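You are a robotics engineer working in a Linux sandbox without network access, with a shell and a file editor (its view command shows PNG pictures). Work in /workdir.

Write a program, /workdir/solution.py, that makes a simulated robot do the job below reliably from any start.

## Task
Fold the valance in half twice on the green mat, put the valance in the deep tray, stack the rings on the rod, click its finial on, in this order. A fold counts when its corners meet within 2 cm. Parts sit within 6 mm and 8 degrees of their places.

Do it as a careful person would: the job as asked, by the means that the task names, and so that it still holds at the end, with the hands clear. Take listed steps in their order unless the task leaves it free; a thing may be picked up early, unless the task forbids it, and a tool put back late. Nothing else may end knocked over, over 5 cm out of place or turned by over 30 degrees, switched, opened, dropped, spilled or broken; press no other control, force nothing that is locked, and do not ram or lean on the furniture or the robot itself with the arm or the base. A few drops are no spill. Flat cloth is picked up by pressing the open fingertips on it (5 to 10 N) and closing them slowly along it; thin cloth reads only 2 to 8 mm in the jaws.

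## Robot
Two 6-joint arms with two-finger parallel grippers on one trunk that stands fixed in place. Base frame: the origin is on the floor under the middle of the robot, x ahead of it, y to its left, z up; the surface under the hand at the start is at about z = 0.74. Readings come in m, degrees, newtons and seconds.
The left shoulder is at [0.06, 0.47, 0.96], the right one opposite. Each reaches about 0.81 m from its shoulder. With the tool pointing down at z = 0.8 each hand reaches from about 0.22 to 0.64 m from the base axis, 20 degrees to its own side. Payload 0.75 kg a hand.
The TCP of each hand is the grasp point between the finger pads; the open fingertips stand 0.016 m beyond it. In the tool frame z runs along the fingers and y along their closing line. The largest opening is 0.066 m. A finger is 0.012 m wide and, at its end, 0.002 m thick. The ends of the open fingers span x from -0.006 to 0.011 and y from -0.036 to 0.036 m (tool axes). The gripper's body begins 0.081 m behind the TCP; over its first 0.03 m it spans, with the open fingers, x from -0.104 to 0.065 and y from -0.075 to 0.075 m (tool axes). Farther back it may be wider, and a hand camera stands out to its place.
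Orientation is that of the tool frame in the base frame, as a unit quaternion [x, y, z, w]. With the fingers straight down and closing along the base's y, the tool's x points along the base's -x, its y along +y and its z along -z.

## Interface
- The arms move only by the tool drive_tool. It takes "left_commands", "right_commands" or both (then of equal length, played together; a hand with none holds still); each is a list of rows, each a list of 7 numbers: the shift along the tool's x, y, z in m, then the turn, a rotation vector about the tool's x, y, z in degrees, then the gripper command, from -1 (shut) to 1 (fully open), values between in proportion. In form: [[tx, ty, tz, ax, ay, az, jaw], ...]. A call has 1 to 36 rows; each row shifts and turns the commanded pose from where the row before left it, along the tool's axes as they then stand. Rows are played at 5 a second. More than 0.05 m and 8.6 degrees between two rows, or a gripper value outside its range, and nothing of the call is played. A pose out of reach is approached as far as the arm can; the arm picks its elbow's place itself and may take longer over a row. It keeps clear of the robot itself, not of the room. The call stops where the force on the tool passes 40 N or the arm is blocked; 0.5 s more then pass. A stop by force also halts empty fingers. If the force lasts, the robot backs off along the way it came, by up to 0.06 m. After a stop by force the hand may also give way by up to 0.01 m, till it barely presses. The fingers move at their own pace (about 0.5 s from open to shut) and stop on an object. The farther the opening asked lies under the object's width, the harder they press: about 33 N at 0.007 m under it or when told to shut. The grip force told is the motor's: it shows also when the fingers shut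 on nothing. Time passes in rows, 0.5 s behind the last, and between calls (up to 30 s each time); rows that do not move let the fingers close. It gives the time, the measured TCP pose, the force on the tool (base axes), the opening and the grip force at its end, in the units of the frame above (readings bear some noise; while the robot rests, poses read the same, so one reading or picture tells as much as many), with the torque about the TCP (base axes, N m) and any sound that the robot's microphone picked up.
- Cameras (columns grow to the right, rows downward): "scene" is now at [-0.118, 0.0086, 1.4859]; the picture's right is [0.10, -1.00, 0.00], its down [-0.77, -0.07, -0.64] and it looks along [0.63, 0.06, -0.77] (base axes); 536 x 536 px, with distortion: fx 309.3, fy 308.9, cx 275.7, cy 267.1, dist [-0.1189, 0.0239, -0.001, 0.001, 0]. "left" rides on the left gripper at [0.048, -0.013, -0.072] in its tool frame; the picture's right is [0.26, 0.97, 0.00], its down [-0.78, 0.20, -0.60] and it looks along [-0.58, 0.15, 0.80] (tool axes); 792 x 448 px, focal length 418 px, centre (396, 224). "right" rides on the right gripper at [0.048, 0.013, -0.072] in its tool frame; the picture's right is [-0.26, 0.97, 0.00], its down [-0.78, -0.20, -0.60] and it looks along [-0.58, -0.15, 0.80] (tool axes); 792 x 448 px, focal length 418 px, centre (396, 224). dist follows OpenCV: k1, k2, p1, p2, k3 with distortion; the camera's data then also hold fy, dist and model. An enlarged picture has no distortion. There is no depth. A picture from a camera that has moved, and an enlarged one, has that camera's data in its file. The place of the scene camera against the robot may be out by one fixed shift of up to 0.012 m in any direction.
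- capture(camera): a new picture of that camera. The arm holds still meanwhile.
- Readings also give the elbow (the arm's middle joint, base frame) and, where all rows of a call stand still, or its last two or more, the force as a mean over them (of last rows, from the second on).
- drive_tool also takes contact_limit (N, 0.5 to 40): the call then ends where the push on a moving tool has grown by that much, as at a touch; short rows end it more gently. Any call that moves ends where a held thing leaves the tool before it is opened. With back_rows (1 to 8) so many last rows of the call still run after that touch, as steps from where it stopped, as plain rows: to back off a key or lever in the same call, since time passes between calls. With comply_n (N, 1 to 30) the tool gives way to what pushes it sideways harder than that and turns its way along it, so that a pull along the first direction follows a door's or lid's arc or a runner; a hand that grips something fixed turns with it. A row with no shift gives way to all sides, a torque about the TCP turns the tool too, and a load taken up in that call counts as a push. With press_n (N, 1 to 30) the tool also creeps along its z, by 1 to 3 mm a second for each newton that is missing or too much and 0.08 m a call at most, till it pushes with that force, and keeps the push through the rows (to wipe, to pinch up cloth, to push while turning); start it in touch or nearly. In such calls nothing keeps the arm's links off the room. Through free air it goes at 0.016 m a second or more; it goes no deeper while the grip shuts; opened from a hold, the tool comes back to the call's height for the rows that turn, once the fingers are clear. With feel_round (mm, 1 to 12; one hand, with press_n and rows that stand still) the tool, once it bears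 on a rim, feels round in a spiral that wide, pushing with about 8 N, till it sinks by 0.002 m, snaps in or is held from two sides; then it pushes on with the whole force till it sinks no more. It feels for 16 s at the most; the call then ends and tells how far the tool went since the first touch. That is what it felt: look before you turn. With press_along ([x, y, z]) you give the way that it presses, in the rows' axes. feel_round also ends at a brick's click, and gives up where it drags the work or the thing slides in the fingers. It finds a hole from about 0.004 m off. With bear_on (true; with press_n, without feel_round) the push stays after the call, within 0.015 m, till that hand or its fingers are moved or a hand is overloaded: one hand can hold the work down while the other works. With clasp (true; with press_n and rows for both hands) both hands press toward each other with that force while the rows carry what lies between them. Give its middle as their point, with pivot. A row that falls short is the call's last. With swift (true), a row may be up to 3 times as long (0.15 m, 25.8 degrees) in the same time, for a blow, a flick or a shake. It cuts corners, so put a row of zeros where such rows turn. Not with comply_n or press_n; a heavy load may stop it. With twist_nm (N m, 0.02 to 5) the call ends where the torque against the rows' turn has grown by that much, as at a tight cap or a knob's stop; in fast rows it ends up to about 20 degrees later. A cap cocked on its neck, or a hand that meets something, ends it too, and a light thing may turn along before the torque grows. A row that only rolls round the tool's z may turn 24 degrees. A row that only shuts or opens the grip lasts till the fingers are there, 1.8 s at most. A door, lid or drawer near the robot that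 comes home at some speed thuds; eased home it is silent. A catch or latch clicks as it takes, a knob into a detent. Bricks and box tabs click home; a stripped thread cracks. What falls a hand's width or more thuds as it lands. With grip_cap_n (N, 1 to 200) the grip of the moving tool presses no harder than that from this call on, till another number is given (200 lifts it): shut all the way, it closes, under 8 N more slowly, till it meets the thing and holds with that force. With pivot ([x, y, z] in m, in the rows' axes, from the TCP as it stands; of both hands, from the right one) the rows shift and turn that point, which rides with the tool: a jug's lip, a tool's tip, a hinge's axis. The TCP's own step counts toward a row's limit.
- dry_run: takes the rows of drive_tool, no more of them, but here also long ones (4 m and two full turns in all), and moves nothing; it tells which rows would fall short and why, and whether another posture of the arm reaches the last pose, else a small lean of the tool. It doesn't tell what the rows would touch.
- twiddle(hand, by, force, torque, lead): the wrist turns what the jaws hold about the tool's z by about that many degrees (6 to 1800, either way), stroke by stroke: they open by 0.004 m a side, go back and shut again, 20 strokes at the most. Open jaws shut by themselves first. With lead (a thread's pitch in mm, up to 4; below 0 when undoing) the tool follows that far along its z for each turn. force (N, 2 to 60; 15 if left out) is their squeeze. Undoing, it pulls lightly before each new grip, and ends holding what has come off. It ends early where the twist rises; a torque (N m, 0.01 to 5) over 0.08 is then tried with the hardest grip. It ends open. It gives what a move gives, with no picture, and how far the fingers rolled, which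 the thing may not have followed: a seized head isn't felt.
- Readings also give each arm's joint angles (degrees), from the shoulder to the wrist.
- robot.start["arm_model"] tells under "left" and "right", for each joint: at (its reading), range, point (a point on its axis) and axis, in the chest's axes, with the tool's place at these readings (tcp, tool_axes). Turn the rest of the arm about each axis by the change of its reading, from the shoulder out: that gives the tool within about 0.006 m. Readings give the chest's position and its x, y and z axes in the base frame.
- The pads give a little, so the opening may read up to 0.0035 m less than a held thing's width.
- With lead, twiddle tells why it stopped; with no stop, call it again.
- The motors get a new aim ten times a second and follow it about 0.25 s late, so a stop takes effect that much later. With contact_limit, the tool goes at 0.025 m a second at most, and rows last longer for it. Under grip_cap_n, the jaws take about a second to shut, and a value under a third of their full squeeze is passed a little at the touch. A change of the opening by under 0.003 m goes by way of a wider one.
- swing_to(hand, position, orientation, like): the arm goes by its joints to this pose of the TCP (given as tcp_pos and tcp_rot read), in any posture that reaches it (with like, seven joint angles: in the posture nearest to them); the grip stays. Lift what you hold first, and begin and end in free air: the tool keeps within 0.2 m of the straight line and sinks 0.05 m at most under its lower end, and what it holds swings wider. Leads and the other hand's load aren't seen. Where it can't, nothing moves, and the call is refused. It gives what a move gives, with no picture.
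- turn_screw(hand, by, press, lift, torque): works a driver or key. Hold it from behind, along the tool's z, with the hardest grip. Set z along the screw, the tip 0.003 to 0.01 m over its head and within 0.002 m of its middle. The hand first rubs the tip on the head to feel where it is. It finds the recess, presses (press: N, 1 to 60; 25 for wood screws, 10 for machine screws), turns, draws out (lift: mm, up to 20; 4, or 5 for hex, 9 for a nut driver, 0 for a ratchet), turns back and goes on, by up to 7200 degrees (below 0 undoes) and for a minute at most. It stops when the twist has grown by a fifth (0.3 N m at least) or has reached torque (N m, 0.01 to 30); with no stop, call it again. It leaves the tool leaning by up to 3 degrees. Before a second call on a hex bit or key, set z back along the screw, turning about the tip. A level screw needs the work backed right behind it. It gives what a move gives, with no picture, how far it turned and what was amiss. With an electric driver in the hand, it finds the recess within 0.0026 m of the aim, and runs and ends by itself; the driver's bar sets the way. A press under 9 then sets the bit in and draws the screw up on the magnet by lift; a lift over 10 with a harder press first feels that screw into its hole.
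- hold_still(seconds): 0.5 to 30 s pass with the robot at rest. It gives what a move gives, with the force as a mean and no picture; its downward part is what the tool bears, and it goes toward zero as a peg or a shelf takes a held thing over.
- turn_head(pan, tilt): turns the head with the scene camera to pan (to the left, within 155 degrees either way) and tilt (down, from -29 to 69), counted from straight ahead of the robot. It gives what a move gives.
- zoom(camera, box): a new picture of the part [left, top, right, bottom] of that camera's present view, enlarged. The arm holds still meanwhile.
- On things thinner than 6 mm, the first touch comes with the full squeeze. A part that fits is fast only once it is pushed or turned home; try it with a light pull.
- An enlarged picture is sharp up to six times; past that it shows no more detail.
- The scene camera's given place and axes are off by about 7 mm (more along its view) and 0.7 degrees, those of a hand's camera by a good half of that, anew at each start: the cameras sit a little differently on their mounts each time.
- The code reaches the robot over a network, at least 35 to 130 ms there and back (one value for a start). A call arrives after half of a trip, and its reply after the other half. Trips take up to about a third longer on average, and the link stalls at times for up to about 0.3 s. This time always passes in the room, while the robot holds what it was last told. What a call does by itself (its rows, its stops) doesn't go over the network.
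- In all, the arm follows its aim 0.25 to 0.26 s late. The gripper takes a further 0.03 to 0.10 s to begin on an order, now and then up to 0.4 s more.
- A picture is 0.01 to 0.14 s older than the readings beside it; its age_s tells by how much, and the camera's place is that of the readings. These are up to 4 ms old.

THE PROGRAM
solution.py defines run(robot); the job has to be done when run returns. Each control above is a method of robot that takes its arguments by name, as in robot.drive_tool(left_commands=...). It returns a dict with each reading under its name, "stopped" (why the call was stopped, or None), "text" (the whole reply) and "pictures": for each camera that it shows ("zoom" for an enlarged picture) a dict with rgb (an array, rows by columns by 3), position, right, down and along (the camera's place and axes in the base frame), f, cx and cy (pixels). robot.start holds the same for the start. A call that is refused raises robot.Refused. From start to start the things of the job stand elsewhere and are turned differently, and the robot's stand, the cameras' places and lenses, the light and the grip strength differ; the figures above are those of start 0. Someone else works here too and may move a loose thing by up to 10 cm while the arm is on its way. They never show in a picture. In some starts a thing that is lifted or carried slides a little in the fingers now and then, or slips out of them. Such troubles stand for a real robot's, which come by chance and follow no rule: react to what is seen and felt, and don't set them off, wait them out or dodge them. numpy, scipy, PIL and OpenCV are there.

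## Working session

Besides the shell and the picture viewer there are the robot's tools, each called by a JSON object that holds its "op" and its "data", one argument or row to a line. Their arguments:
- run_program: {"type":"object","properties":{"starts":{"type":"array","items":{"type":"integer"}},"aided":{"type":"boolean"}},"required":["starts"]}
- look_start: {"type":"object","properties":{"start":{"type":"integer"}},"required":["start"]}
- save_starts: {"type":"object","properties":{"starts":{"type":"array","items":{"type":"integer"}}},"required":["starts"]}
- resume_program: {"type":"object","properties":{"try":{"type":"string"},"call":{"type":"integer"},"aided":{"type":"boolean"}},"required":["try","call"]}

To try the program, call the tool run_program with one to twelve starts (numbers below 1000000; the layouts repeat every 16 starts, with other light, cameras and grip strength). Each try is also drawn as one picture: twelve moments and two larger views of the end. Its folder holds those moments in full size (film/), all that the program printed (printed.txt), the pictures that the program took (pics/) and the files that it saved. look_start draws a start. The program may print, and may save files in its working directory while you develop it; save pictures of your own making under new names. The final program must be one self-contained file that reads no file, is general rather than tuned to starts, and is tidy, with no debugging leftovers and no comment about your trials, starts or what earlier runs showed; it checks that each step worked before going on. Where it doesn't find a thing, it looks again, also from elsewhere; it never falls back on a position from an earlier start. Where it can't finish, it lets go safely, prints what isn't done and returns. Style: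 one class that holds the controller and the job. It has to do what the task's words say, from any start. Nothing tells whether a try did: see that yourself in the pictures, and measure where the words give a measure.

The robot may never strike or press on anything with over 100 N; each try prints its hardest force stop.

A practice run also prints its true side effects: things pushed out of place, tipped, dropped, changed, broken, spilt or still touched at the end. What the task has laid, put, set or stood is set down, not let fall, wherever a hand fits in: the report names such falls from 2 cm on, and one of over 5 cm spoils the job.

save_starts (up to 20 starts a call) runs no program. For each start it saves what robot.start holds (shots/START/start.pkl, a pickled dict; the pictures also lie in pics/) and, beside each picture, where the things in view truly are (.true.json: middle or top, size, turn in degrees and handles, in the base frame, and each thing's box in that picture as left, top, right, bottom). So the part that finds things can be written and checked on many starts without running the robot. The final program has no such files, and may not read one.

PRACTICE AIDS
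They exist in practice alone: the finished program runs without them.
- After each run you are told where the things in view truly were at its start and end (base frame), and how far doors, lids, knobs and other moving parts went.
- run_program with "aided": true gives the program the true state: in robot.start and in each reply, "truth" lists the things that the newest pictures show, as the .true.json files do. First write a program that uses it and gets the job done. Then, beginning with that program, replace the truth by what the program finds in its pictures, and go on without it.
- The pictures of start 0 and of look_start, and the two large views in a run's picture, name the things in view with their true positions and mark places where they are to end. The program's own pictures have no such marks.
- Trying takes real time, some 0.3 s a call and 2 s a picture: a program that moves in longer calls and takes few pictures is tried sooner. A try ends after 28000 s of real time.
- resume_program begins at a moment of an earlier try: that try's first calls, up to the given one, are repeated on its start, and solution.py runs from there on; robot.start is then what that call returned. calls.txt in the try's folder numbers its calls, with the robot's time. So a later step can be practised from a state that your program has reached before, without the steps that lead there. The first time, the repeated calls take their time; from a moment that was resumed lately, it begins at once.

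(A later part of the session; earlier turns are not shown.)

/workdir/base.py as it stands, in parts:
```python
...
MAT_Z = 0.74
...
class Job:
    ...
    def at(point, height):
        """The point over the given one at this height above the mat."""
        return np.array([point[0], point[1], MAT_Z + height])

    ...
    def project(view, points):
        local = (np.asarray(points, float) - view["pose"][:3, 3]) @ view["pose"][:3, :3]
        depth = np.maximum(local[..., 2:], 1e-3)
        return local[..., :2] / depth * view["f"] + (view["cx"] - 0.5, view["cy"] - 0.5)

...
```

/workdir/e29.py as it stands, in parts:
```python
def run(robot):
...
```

View /workdir/v/t.png

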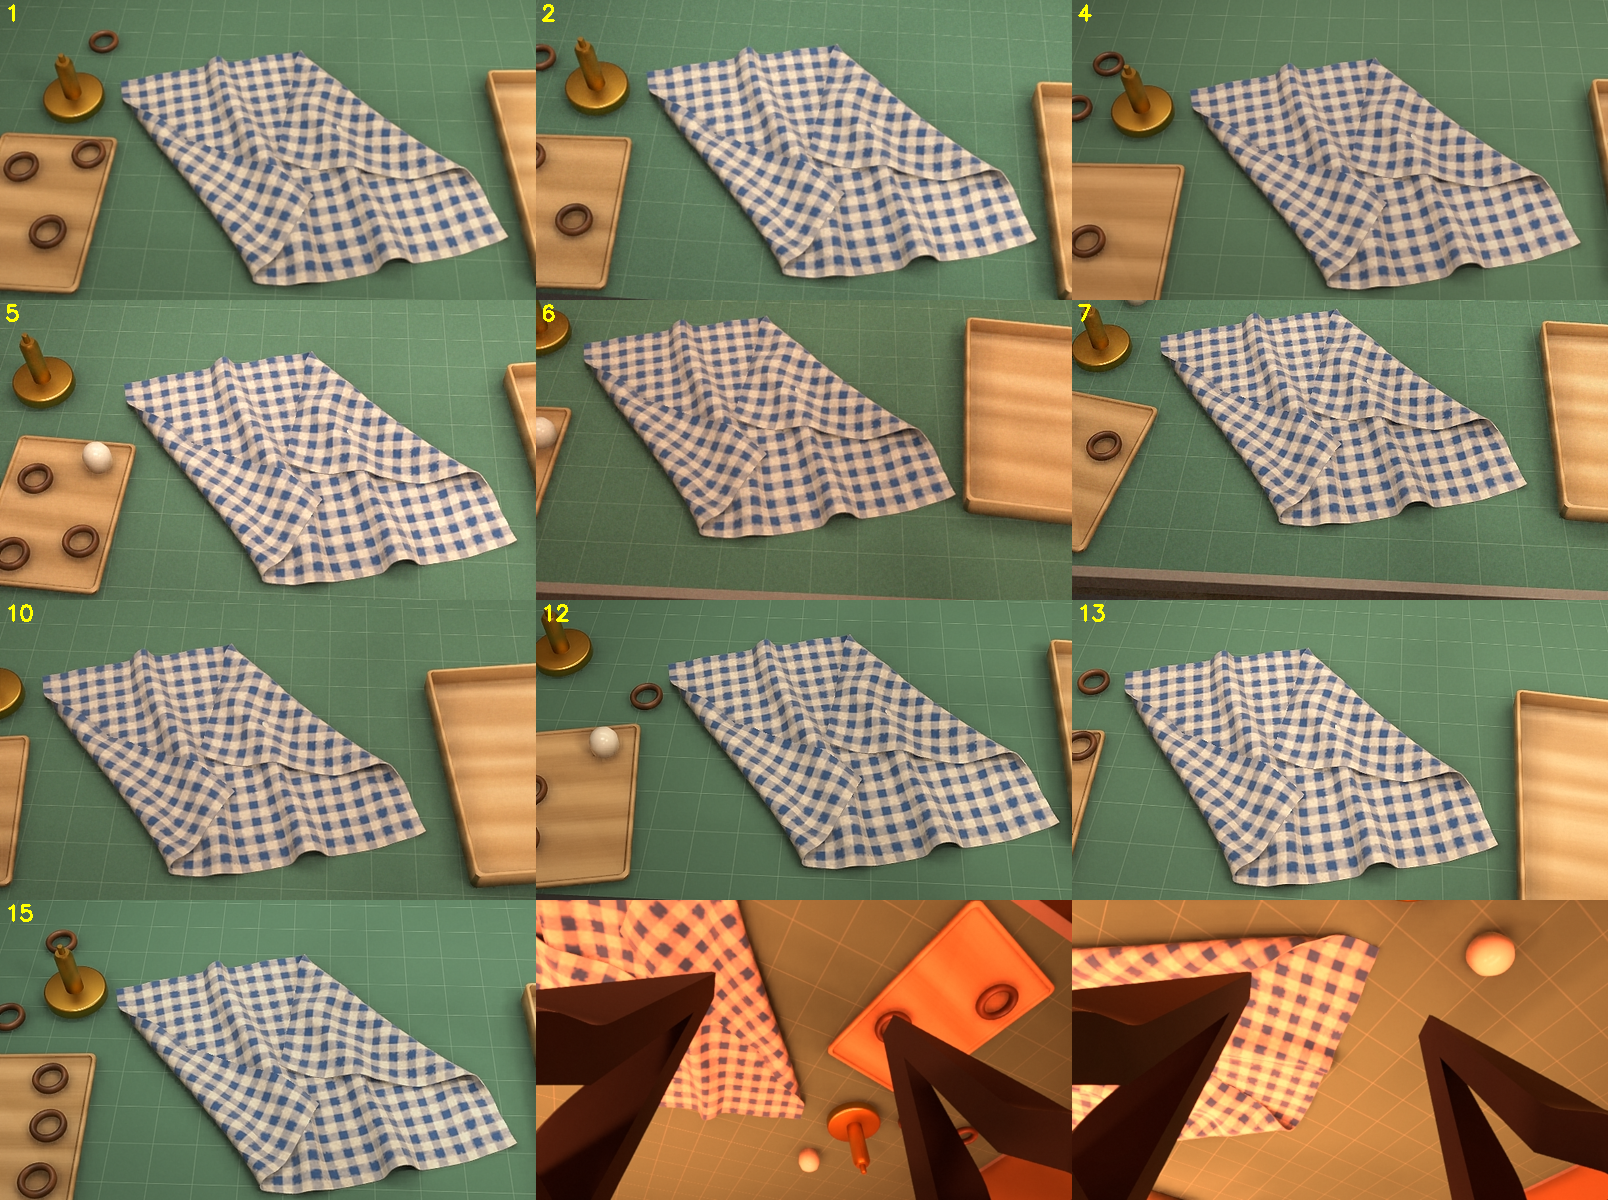

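{"op": "save_starts", "data": {
  "starts": [100,101,102,103,104,105,106,107,108,109,110,111,112,113,114,115,116,117,118,119]
}}

```text
shots/100: start.pkl, pics/000_scene.true.json, pics/000_right.true.json, pics/000_left.true.json
shots/101: start.pkl, pics/000_scene.true.json, pics/000_right.true.json, pics/000_left.true.json
shots/102: start.pkl, pics/000_scene.true.json, pics/000_right.true.json, pics/000_left.true.json
shots/103: start.pkl, pics/000_scene.true.json, pics/000_right.true.json, pics/000_left.true.json
shots/104: start.pkl, pics/000_scene.true.json, pics/000_right.true.json, pics/000_left.true.json
shots/105: start.pkl, pics/000_scene.true.json, pics/000_right.true.json, pics/000_left.true.json
shots/106: start.pkl, pics/000_scene.true.json, pics/000_right.true.json, pics/000_left.true.json
shots/107: start.pkl, pics/000_scene.true.json, pics/000_right.true.json, pics/000_left.true.json
shots/108: start.pkl, pics/000_scene.true.json, pics/000_right.true.json, pics/000_left.true.json
shots/109: start.pkl, pics/000_scene.true.json, pics/000_right.true.json, pics/000_left.true.json
shots/110: start.pkl, pics/000_scene.true.json, pics/000_right.true.json, pics/000_left.true.json
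shots/111: start.pkl, pics/000_scene.true.json, pics/000_right.true.json, pics/000_left.true.json
shots/112: start.pkl, pics/000_scene.true.json, pics/000_right.true.json, pics/000_left.true.json
shots/113: start.pkl, pics/000_scene.true.json, pics/000_right.true.json, pics/000_left.true.json
shots/114: start.pkl, pics/000_scene.true.json, pics/000_right.true.json, pics/000_left.true.json
shots/115: start.pkl, pics/000_scene.true.json, pics/000_right.true.json, pics/000_left.true.json
shots/116: start.pkl, pics/000_scene.true.json, pics/000_right.true.json, pics/000_left.true.json
shots/117: start.pkl, pics/000_scene.true.json, pics/000_right.true.json, pics/000_left.true.json
shots/118: start.pkl, pics/000_scene.true.json, pics/000_right.true.json, pics/000_left.true.json
shots/119: start.pkl, pics/000_scene.true.json, pics/000_right.true.json, pics/000_left.true.json
```

{"op": "save_starts", "data": {
  "starts": [120,121,122,123,124,125,126,127,128,129,130,131,132,133,134,135,136,137,138,139]
}}

```text
shots/120: start.pkl, pics/000_scene.true.json, pics/000_right.true.json, pics/000_left.true.json
shots/121: start.pkl, pics/000_scene.true.json, pics/000_right.true.json, pics/000_left.true.json
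shots/122: start.pkl, pics/000_scene.true.json, pics/000_right.true.json, pics/000_left.true.json
shots/123: start.pkl, pics/000_scene.true.json, pics/000_right.true.json, pics/000_left.true.json
shots/124: start.pkl, pics/000_scene.true.json, pics/000_right.true.json, pics/000_left.true.json
shots/125: start.pkl, pics/000_scene.true.json, pics/000_right.true.json, pics/000_left.true.json
shots/126: start.pkl, pics/000_scene.true.json, pics/000_right.true.json, pics/000_left.true.json
shots/127: start.pkl, pics/000_scene.true.json, pics/000_right.true.json, pics/000_left.true.json
shots/128: start.pkl, pics/000_scene.true.json, pics/000_right.true.json, pics/000_left.true.json
shots/129: start.pkl, pics/000_scene.true.json, pics/000_right.true.json, pics/000_left.true.json
shots/130: start.pkl, pics/000_scene.true.json, pics/000_right.true.json, pics/000_left.true.json
shots/131: start.pkl, pics/000_scene.true.json, pics/000_right.true.json, pics/000_left.true.json
shots/132: start.pkl, pics/000_scene.true.json, pics/000_right.true.json, pics/000_left.true.json
shots/133: start.pkl, pics/000_scene.true.json, pics/000_right.true.json, pics/000_left.true.json
shots/134: start.pkl, pics/000_scene.true.json, pics/000_right.true.json, pics/000_left.true.json
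shots/135: start.pkl, pics/000_scene.true.json, pics/000_right.true.json, pics/000_left.true.json
shots/136: start.pkl, pics/000_scene.true.json, pics/000_right.true.json, pics/000_left.true.json
shots/137: start.pkl, pics/000_scene.true.json, pics/000_right.true.json, pics/000_left.true.json
shots/138: start.pkl, pics/000_scene.true.json, pics/000_right.true.json, pics/000_left.true.json
shots/139: start.pkl, pics/000_scene.true.json, pics/000_right.true.json, pics/000_left.true.json
```

```bash
cd /workdir; python3 - <<'E'
import cv2,numpy as np,glob,os
S=sorted(int(s) for s in os.listdir('shots') if s.isdigit()); ims=[]
for s in S:
    a=cv2.resize(cv2.imread(f'shots/{s}/pics/000_scene.png')[140:380,60:490],(160,90),interpolation=cv2.INTER_AREA)
    b=[cv2.resize(cv2.imread(f'shots/{s}/pics/000_{h}.png'),(160,90),interpolation=cv2.INTER_AREA) for h in('left','right')]
    im=np.hstack([a]+b); cv2.putText(im,str(s),(2,14),0,0.5,(255,255,255),1); ims.append(im)
cv2.imwrite('v/t.png',np.vstack([np.hstack(ims[i:i+4]) for i in range(0,len(ims),4)]))
E
```

```text
(no output)
```

View /workdir/v/t.png

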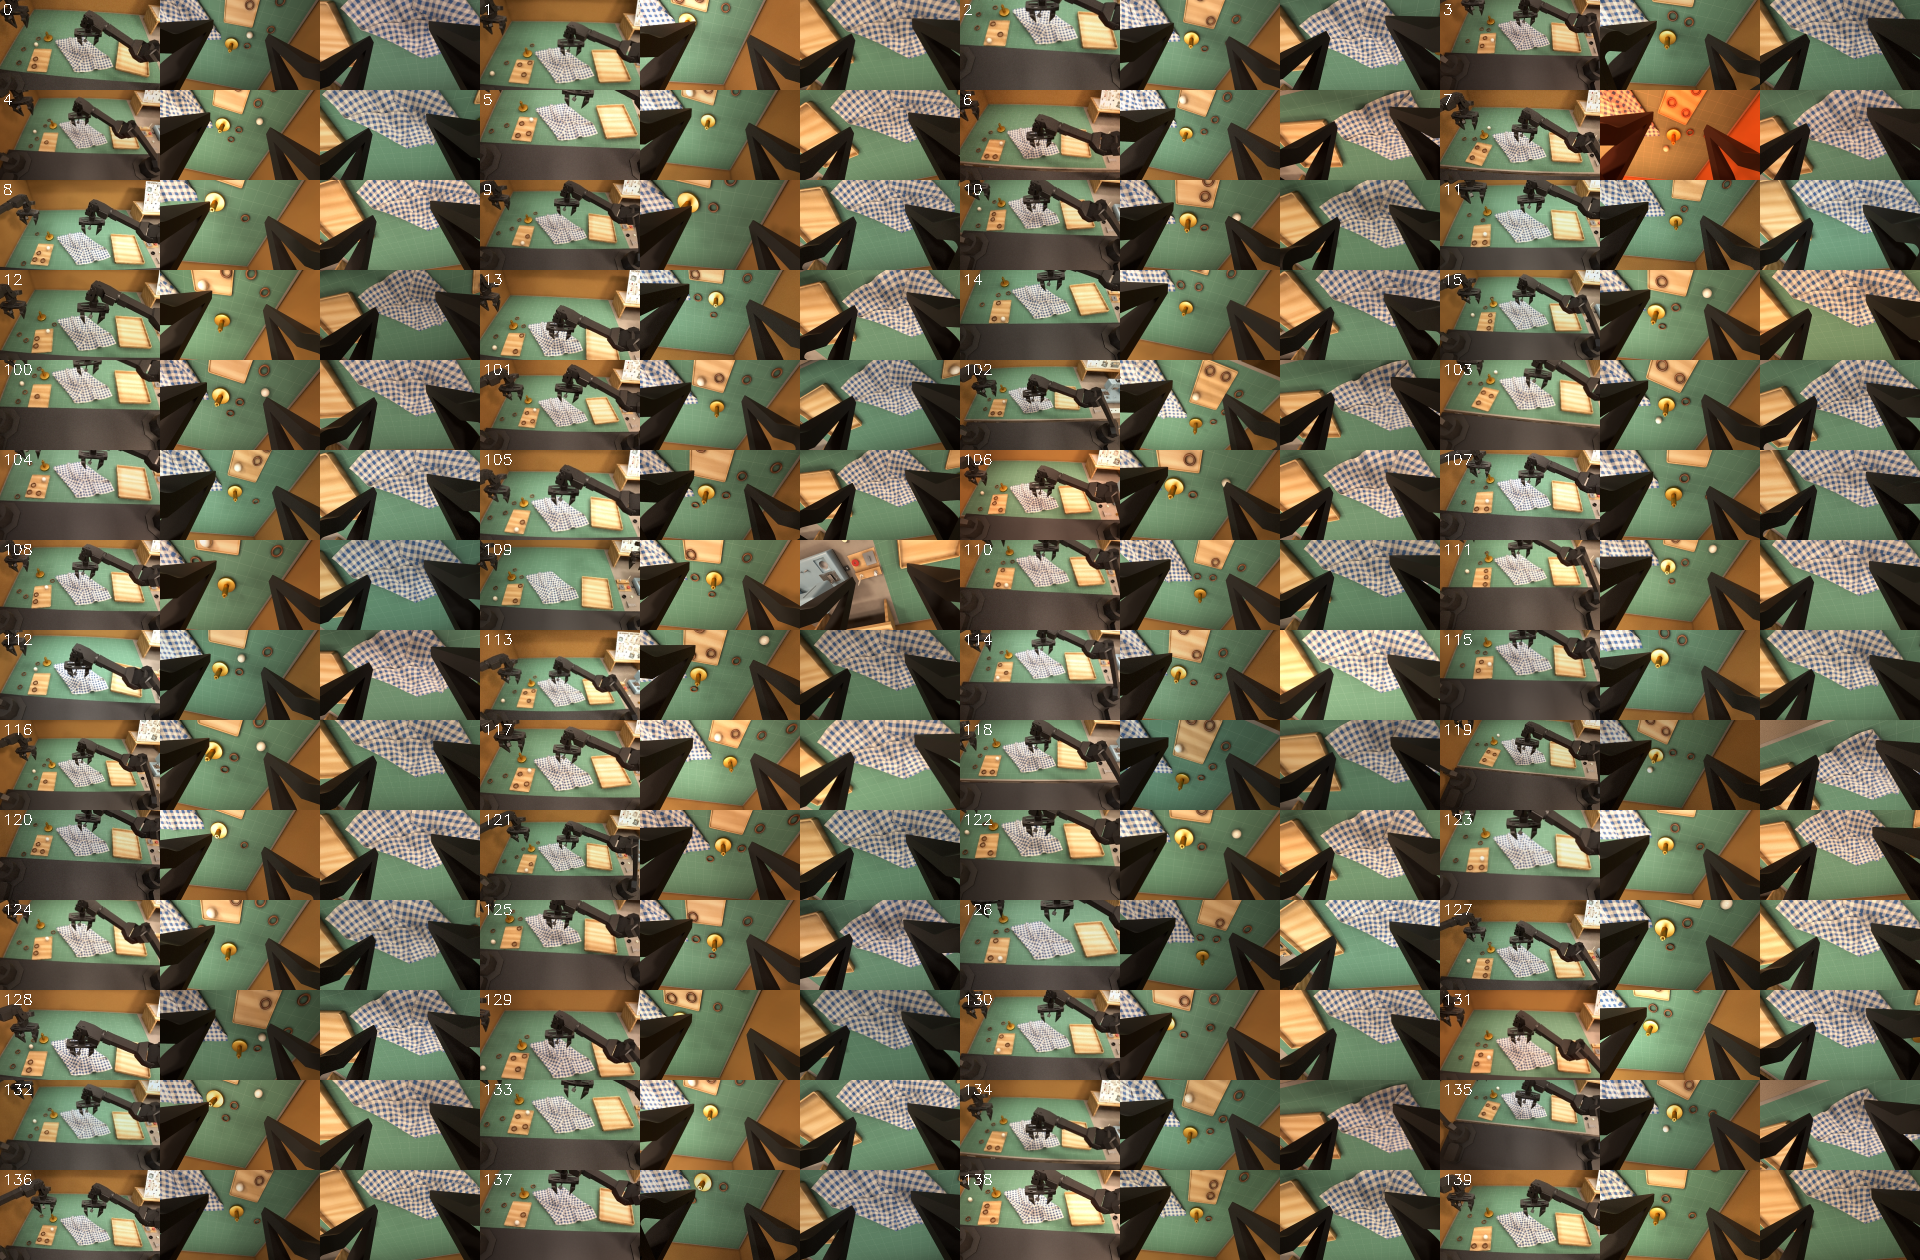

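```bash
cd /workdir; python3 - <<'E'
import pickle,numpy as np,os
np.set_printoptions(precision=2,suppress=True,linewidth=200)
S=sorted(int(s) for s in os.listdir('shots') if s.isdigit())
R=[pickle.load(open(f'shots/{s}/start.pkl','rb')) for s in S]
print([k for k in R[0]])
for k in ('left_tcp_pos','right_tcp_pos','left_joint angles','right_joint angles','head pan, tilt','left_tcp_rot','right_tcp_rot'):
    a=np.array([r[k] for r in R]); print(k,a.min(0),np.median(a,0),a.max(0))
for s,r in zip(S,R):
    if r['right_tcp_pos'][1]<-0.15 or r['right_tcp_pos'][2]<0.9: print(s,r['right_tcp_pos'],r['right_tcp_rot'],r['right_joint angles'])
a=np.array([r['pictures']['scene']['position'] for r in R]); print(a.min(0),a.max(0))
E
grep -h "" runs/037_start6/calls.txt | head -3
```

```text
['stopped', 'text', 't', 'left_tcp_pos', 'left_tcp_rot', 'left_contact_force', 'left_ft_torque', 'left_finger_gap', 'left_grasp_force', 'left_joint angles', 'left_elbow', 'right_tcp_pos', 'right_tcp_rot', 'right_contact_force', 'right_ft_torque', 'right_finger_gap', 'right_grasp_force', 'right_joint angles', 'right_elbow', 'chest position', 'chest axes', 'head pan, tilt', 'pictures', 'arm_model']
left_tcp_pos [0.27 0.24 0.99] [0.36 0.37 1.03] [0.45 0.48 1.09]
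right_tcp_pos [ 0.28 -0.47  0.96] [ 0.35 -0.01  0.96] [0.39 0.05 1.05]
left_joint angles [ -1.1 -22.7   0.   80.4  -0.1  75.6  -1.2] [16.75 -5.65  0.   98.75  0.   85.3  16.6 ] [ 38.9  10.    0.  117.    0.1  97.4  38.6]
right_joint angles [ 0.  -3.8  0.  14.8 -0.1 85.5 -0.3] [58.35 40.95  0.   45.4   0.1  97.3  57.85] [ 66.7  57.8   0.   99.3   0.2 108.9  66.1]
head pan, tilt [-0.3 42.6] [ 2.35 54.95] [ 6.5 63.7]
left_tcp_rot [-0.    1.    0.   -0.01] [ 0.    1.    0.   -0.01] [ 0.    1.    0.01 -0.01]
right_tcp_rot [-0.01  1.   -0.01 -0.01] [-0.    1.   -0.01 -0.01] [-0.  1. -0. -0.]
109 [0.3947, -0.4705, 1.0344] [-0.002, 1.0, -0.001, -0.009] [0.0, -3.8, 0.0, 99.3, -0.1, 85.5, -0.3]
[-0.14 -0.    1.47] [-0.11  0.01  1.5 ]
1 0.8 s swing_to
2 1.6 s swing_to
3 4.0 s drive_tool
```

View /workdir/shots/109/pics/000_scene.png

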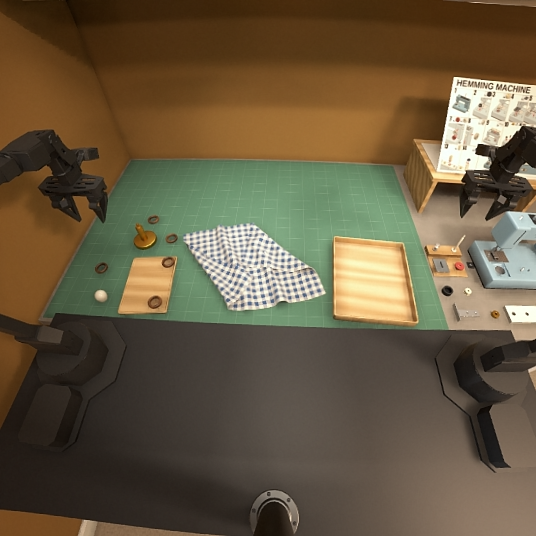

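```bash
cd /workdir; python3 - <<'E'
import pickle,cv2,numpy as np,glob
rows=[]
for s in (2,6):
    D=pickle.load(open(f'runs/037_start{s}/D.pkl','rb'))
    rows.append(np.hstack([cv2.resize(D[k]['rgb'],(396,396),interpolation=cv2.INTER_AREA) for k in ('all','tray','rings','rod')]))
    rows.append(np.hstack([D['h1']['rgb'],D['h2']['rgb']]))
cv2.imwrite('v/t.png',np.vstack(rows)[...,::-1])
E
```

```text
(no output)
```

View /workdir/v/t.png

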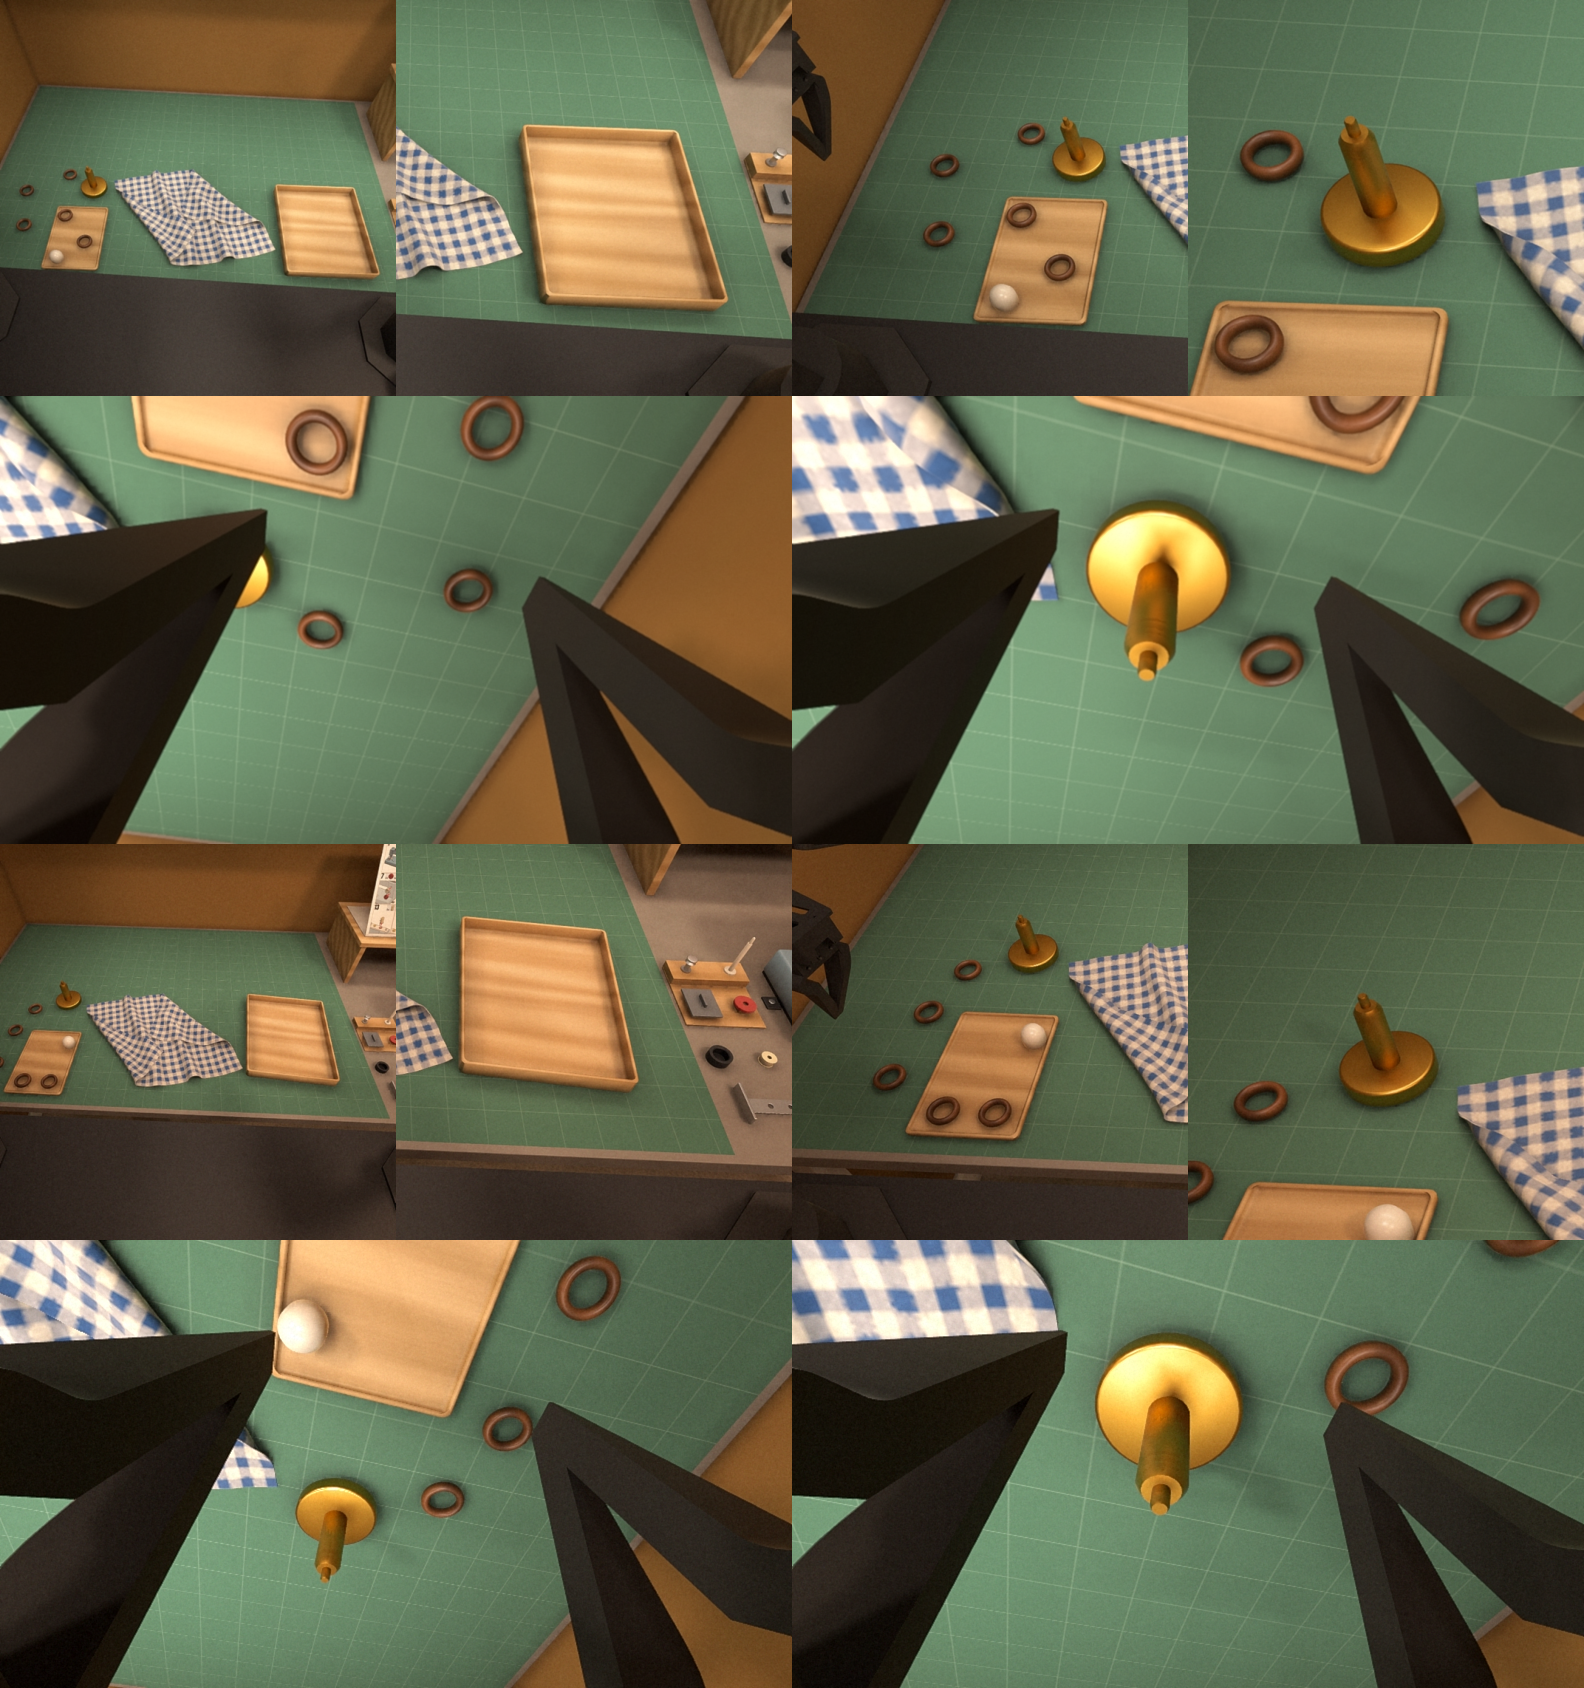

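```bash
cd /workdir; cat > t_geo.py <<'E'
import pickle,cv2,numpy as np,subprocess
subprocess.run('cat src/[0-8]*.py > base.py',shell=True)
from base import *
j=Job.__new__(Job); out=[]
def circ(im,v,c,r,z,K,o,col=(0,255,255)):
    a=np.linspace(0,2*np.pi,48,endpoint=False); P=np.c_[c[0]+r*np.cos(a),c[1]+r*np.sin(a),0*a+MAT_Z+z]
    for p in (j.project(v,P)+0.5-o)*K-0.5: cv2.circle(im,(int(round(p[0])),int(round(p[1]))),1,col,-1)
def crop(v,c,z,half,K):
    m=j.project(v,j.at(c,z)); o=np.clip(np.round(m-half).astype(int),0,np.array(v['rgb'].shape[1::-1])-2*half)
    return cv2.resize(v['rgb'][o[1]:o[1]+2*half,o[0]:o[0]+2*half],None,fx=K,fy=K,interpolation=cv2.INTER_CUBIC),o
D=pickle.load(open('runs/037_start2/D.pkl','rb'))
T=lambda n:[np.array(t['centre'])+D['off'] for k,t in D['truth'].items() if k[0]==n]
rod=T('curtain ring rod')[0]
for k,half,K in (('h2',100,4),('rod',100,4)):
    v=D[k]; im,o=crop(v,rod,0.04,half,K)
    for r,z in ((0.04,0.001),(0.04,0.012),(0.011,0.012),(0.011,0.07),(0.008,0.077),(0.0035,0.089)): circ(im,v,rod,r,z,K,o)
    out.append(im)
v=D['h1']; ims=[]
for c in T('curtain ring'):
    if np.linalg.norm(c[:2]-(0.361,0.484))<0.01:
        im,o=crop(v,c,0.005,40,10); circ(im,v,c,0.021,0.005,10,o); circ(im,v,c,0.013,0.005,10,o); ims.append(im)
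D=pickle.load(open('runs/037_start6/D.pkl','rb')); v=D['h1']; c=T('ball finial')[0]
im,o=crop(v,c,0.02,40,10); circ(im,v,c,0.017,0.019,10,o); ims.append(im)
cv2.imwrite('v/t.png',np.vstack([np.hstack(out),np.hstack(ims[:1]+ims[-1:])])[...,::-1])
E
python3 t_geo.py
```

```text
(no output)
```

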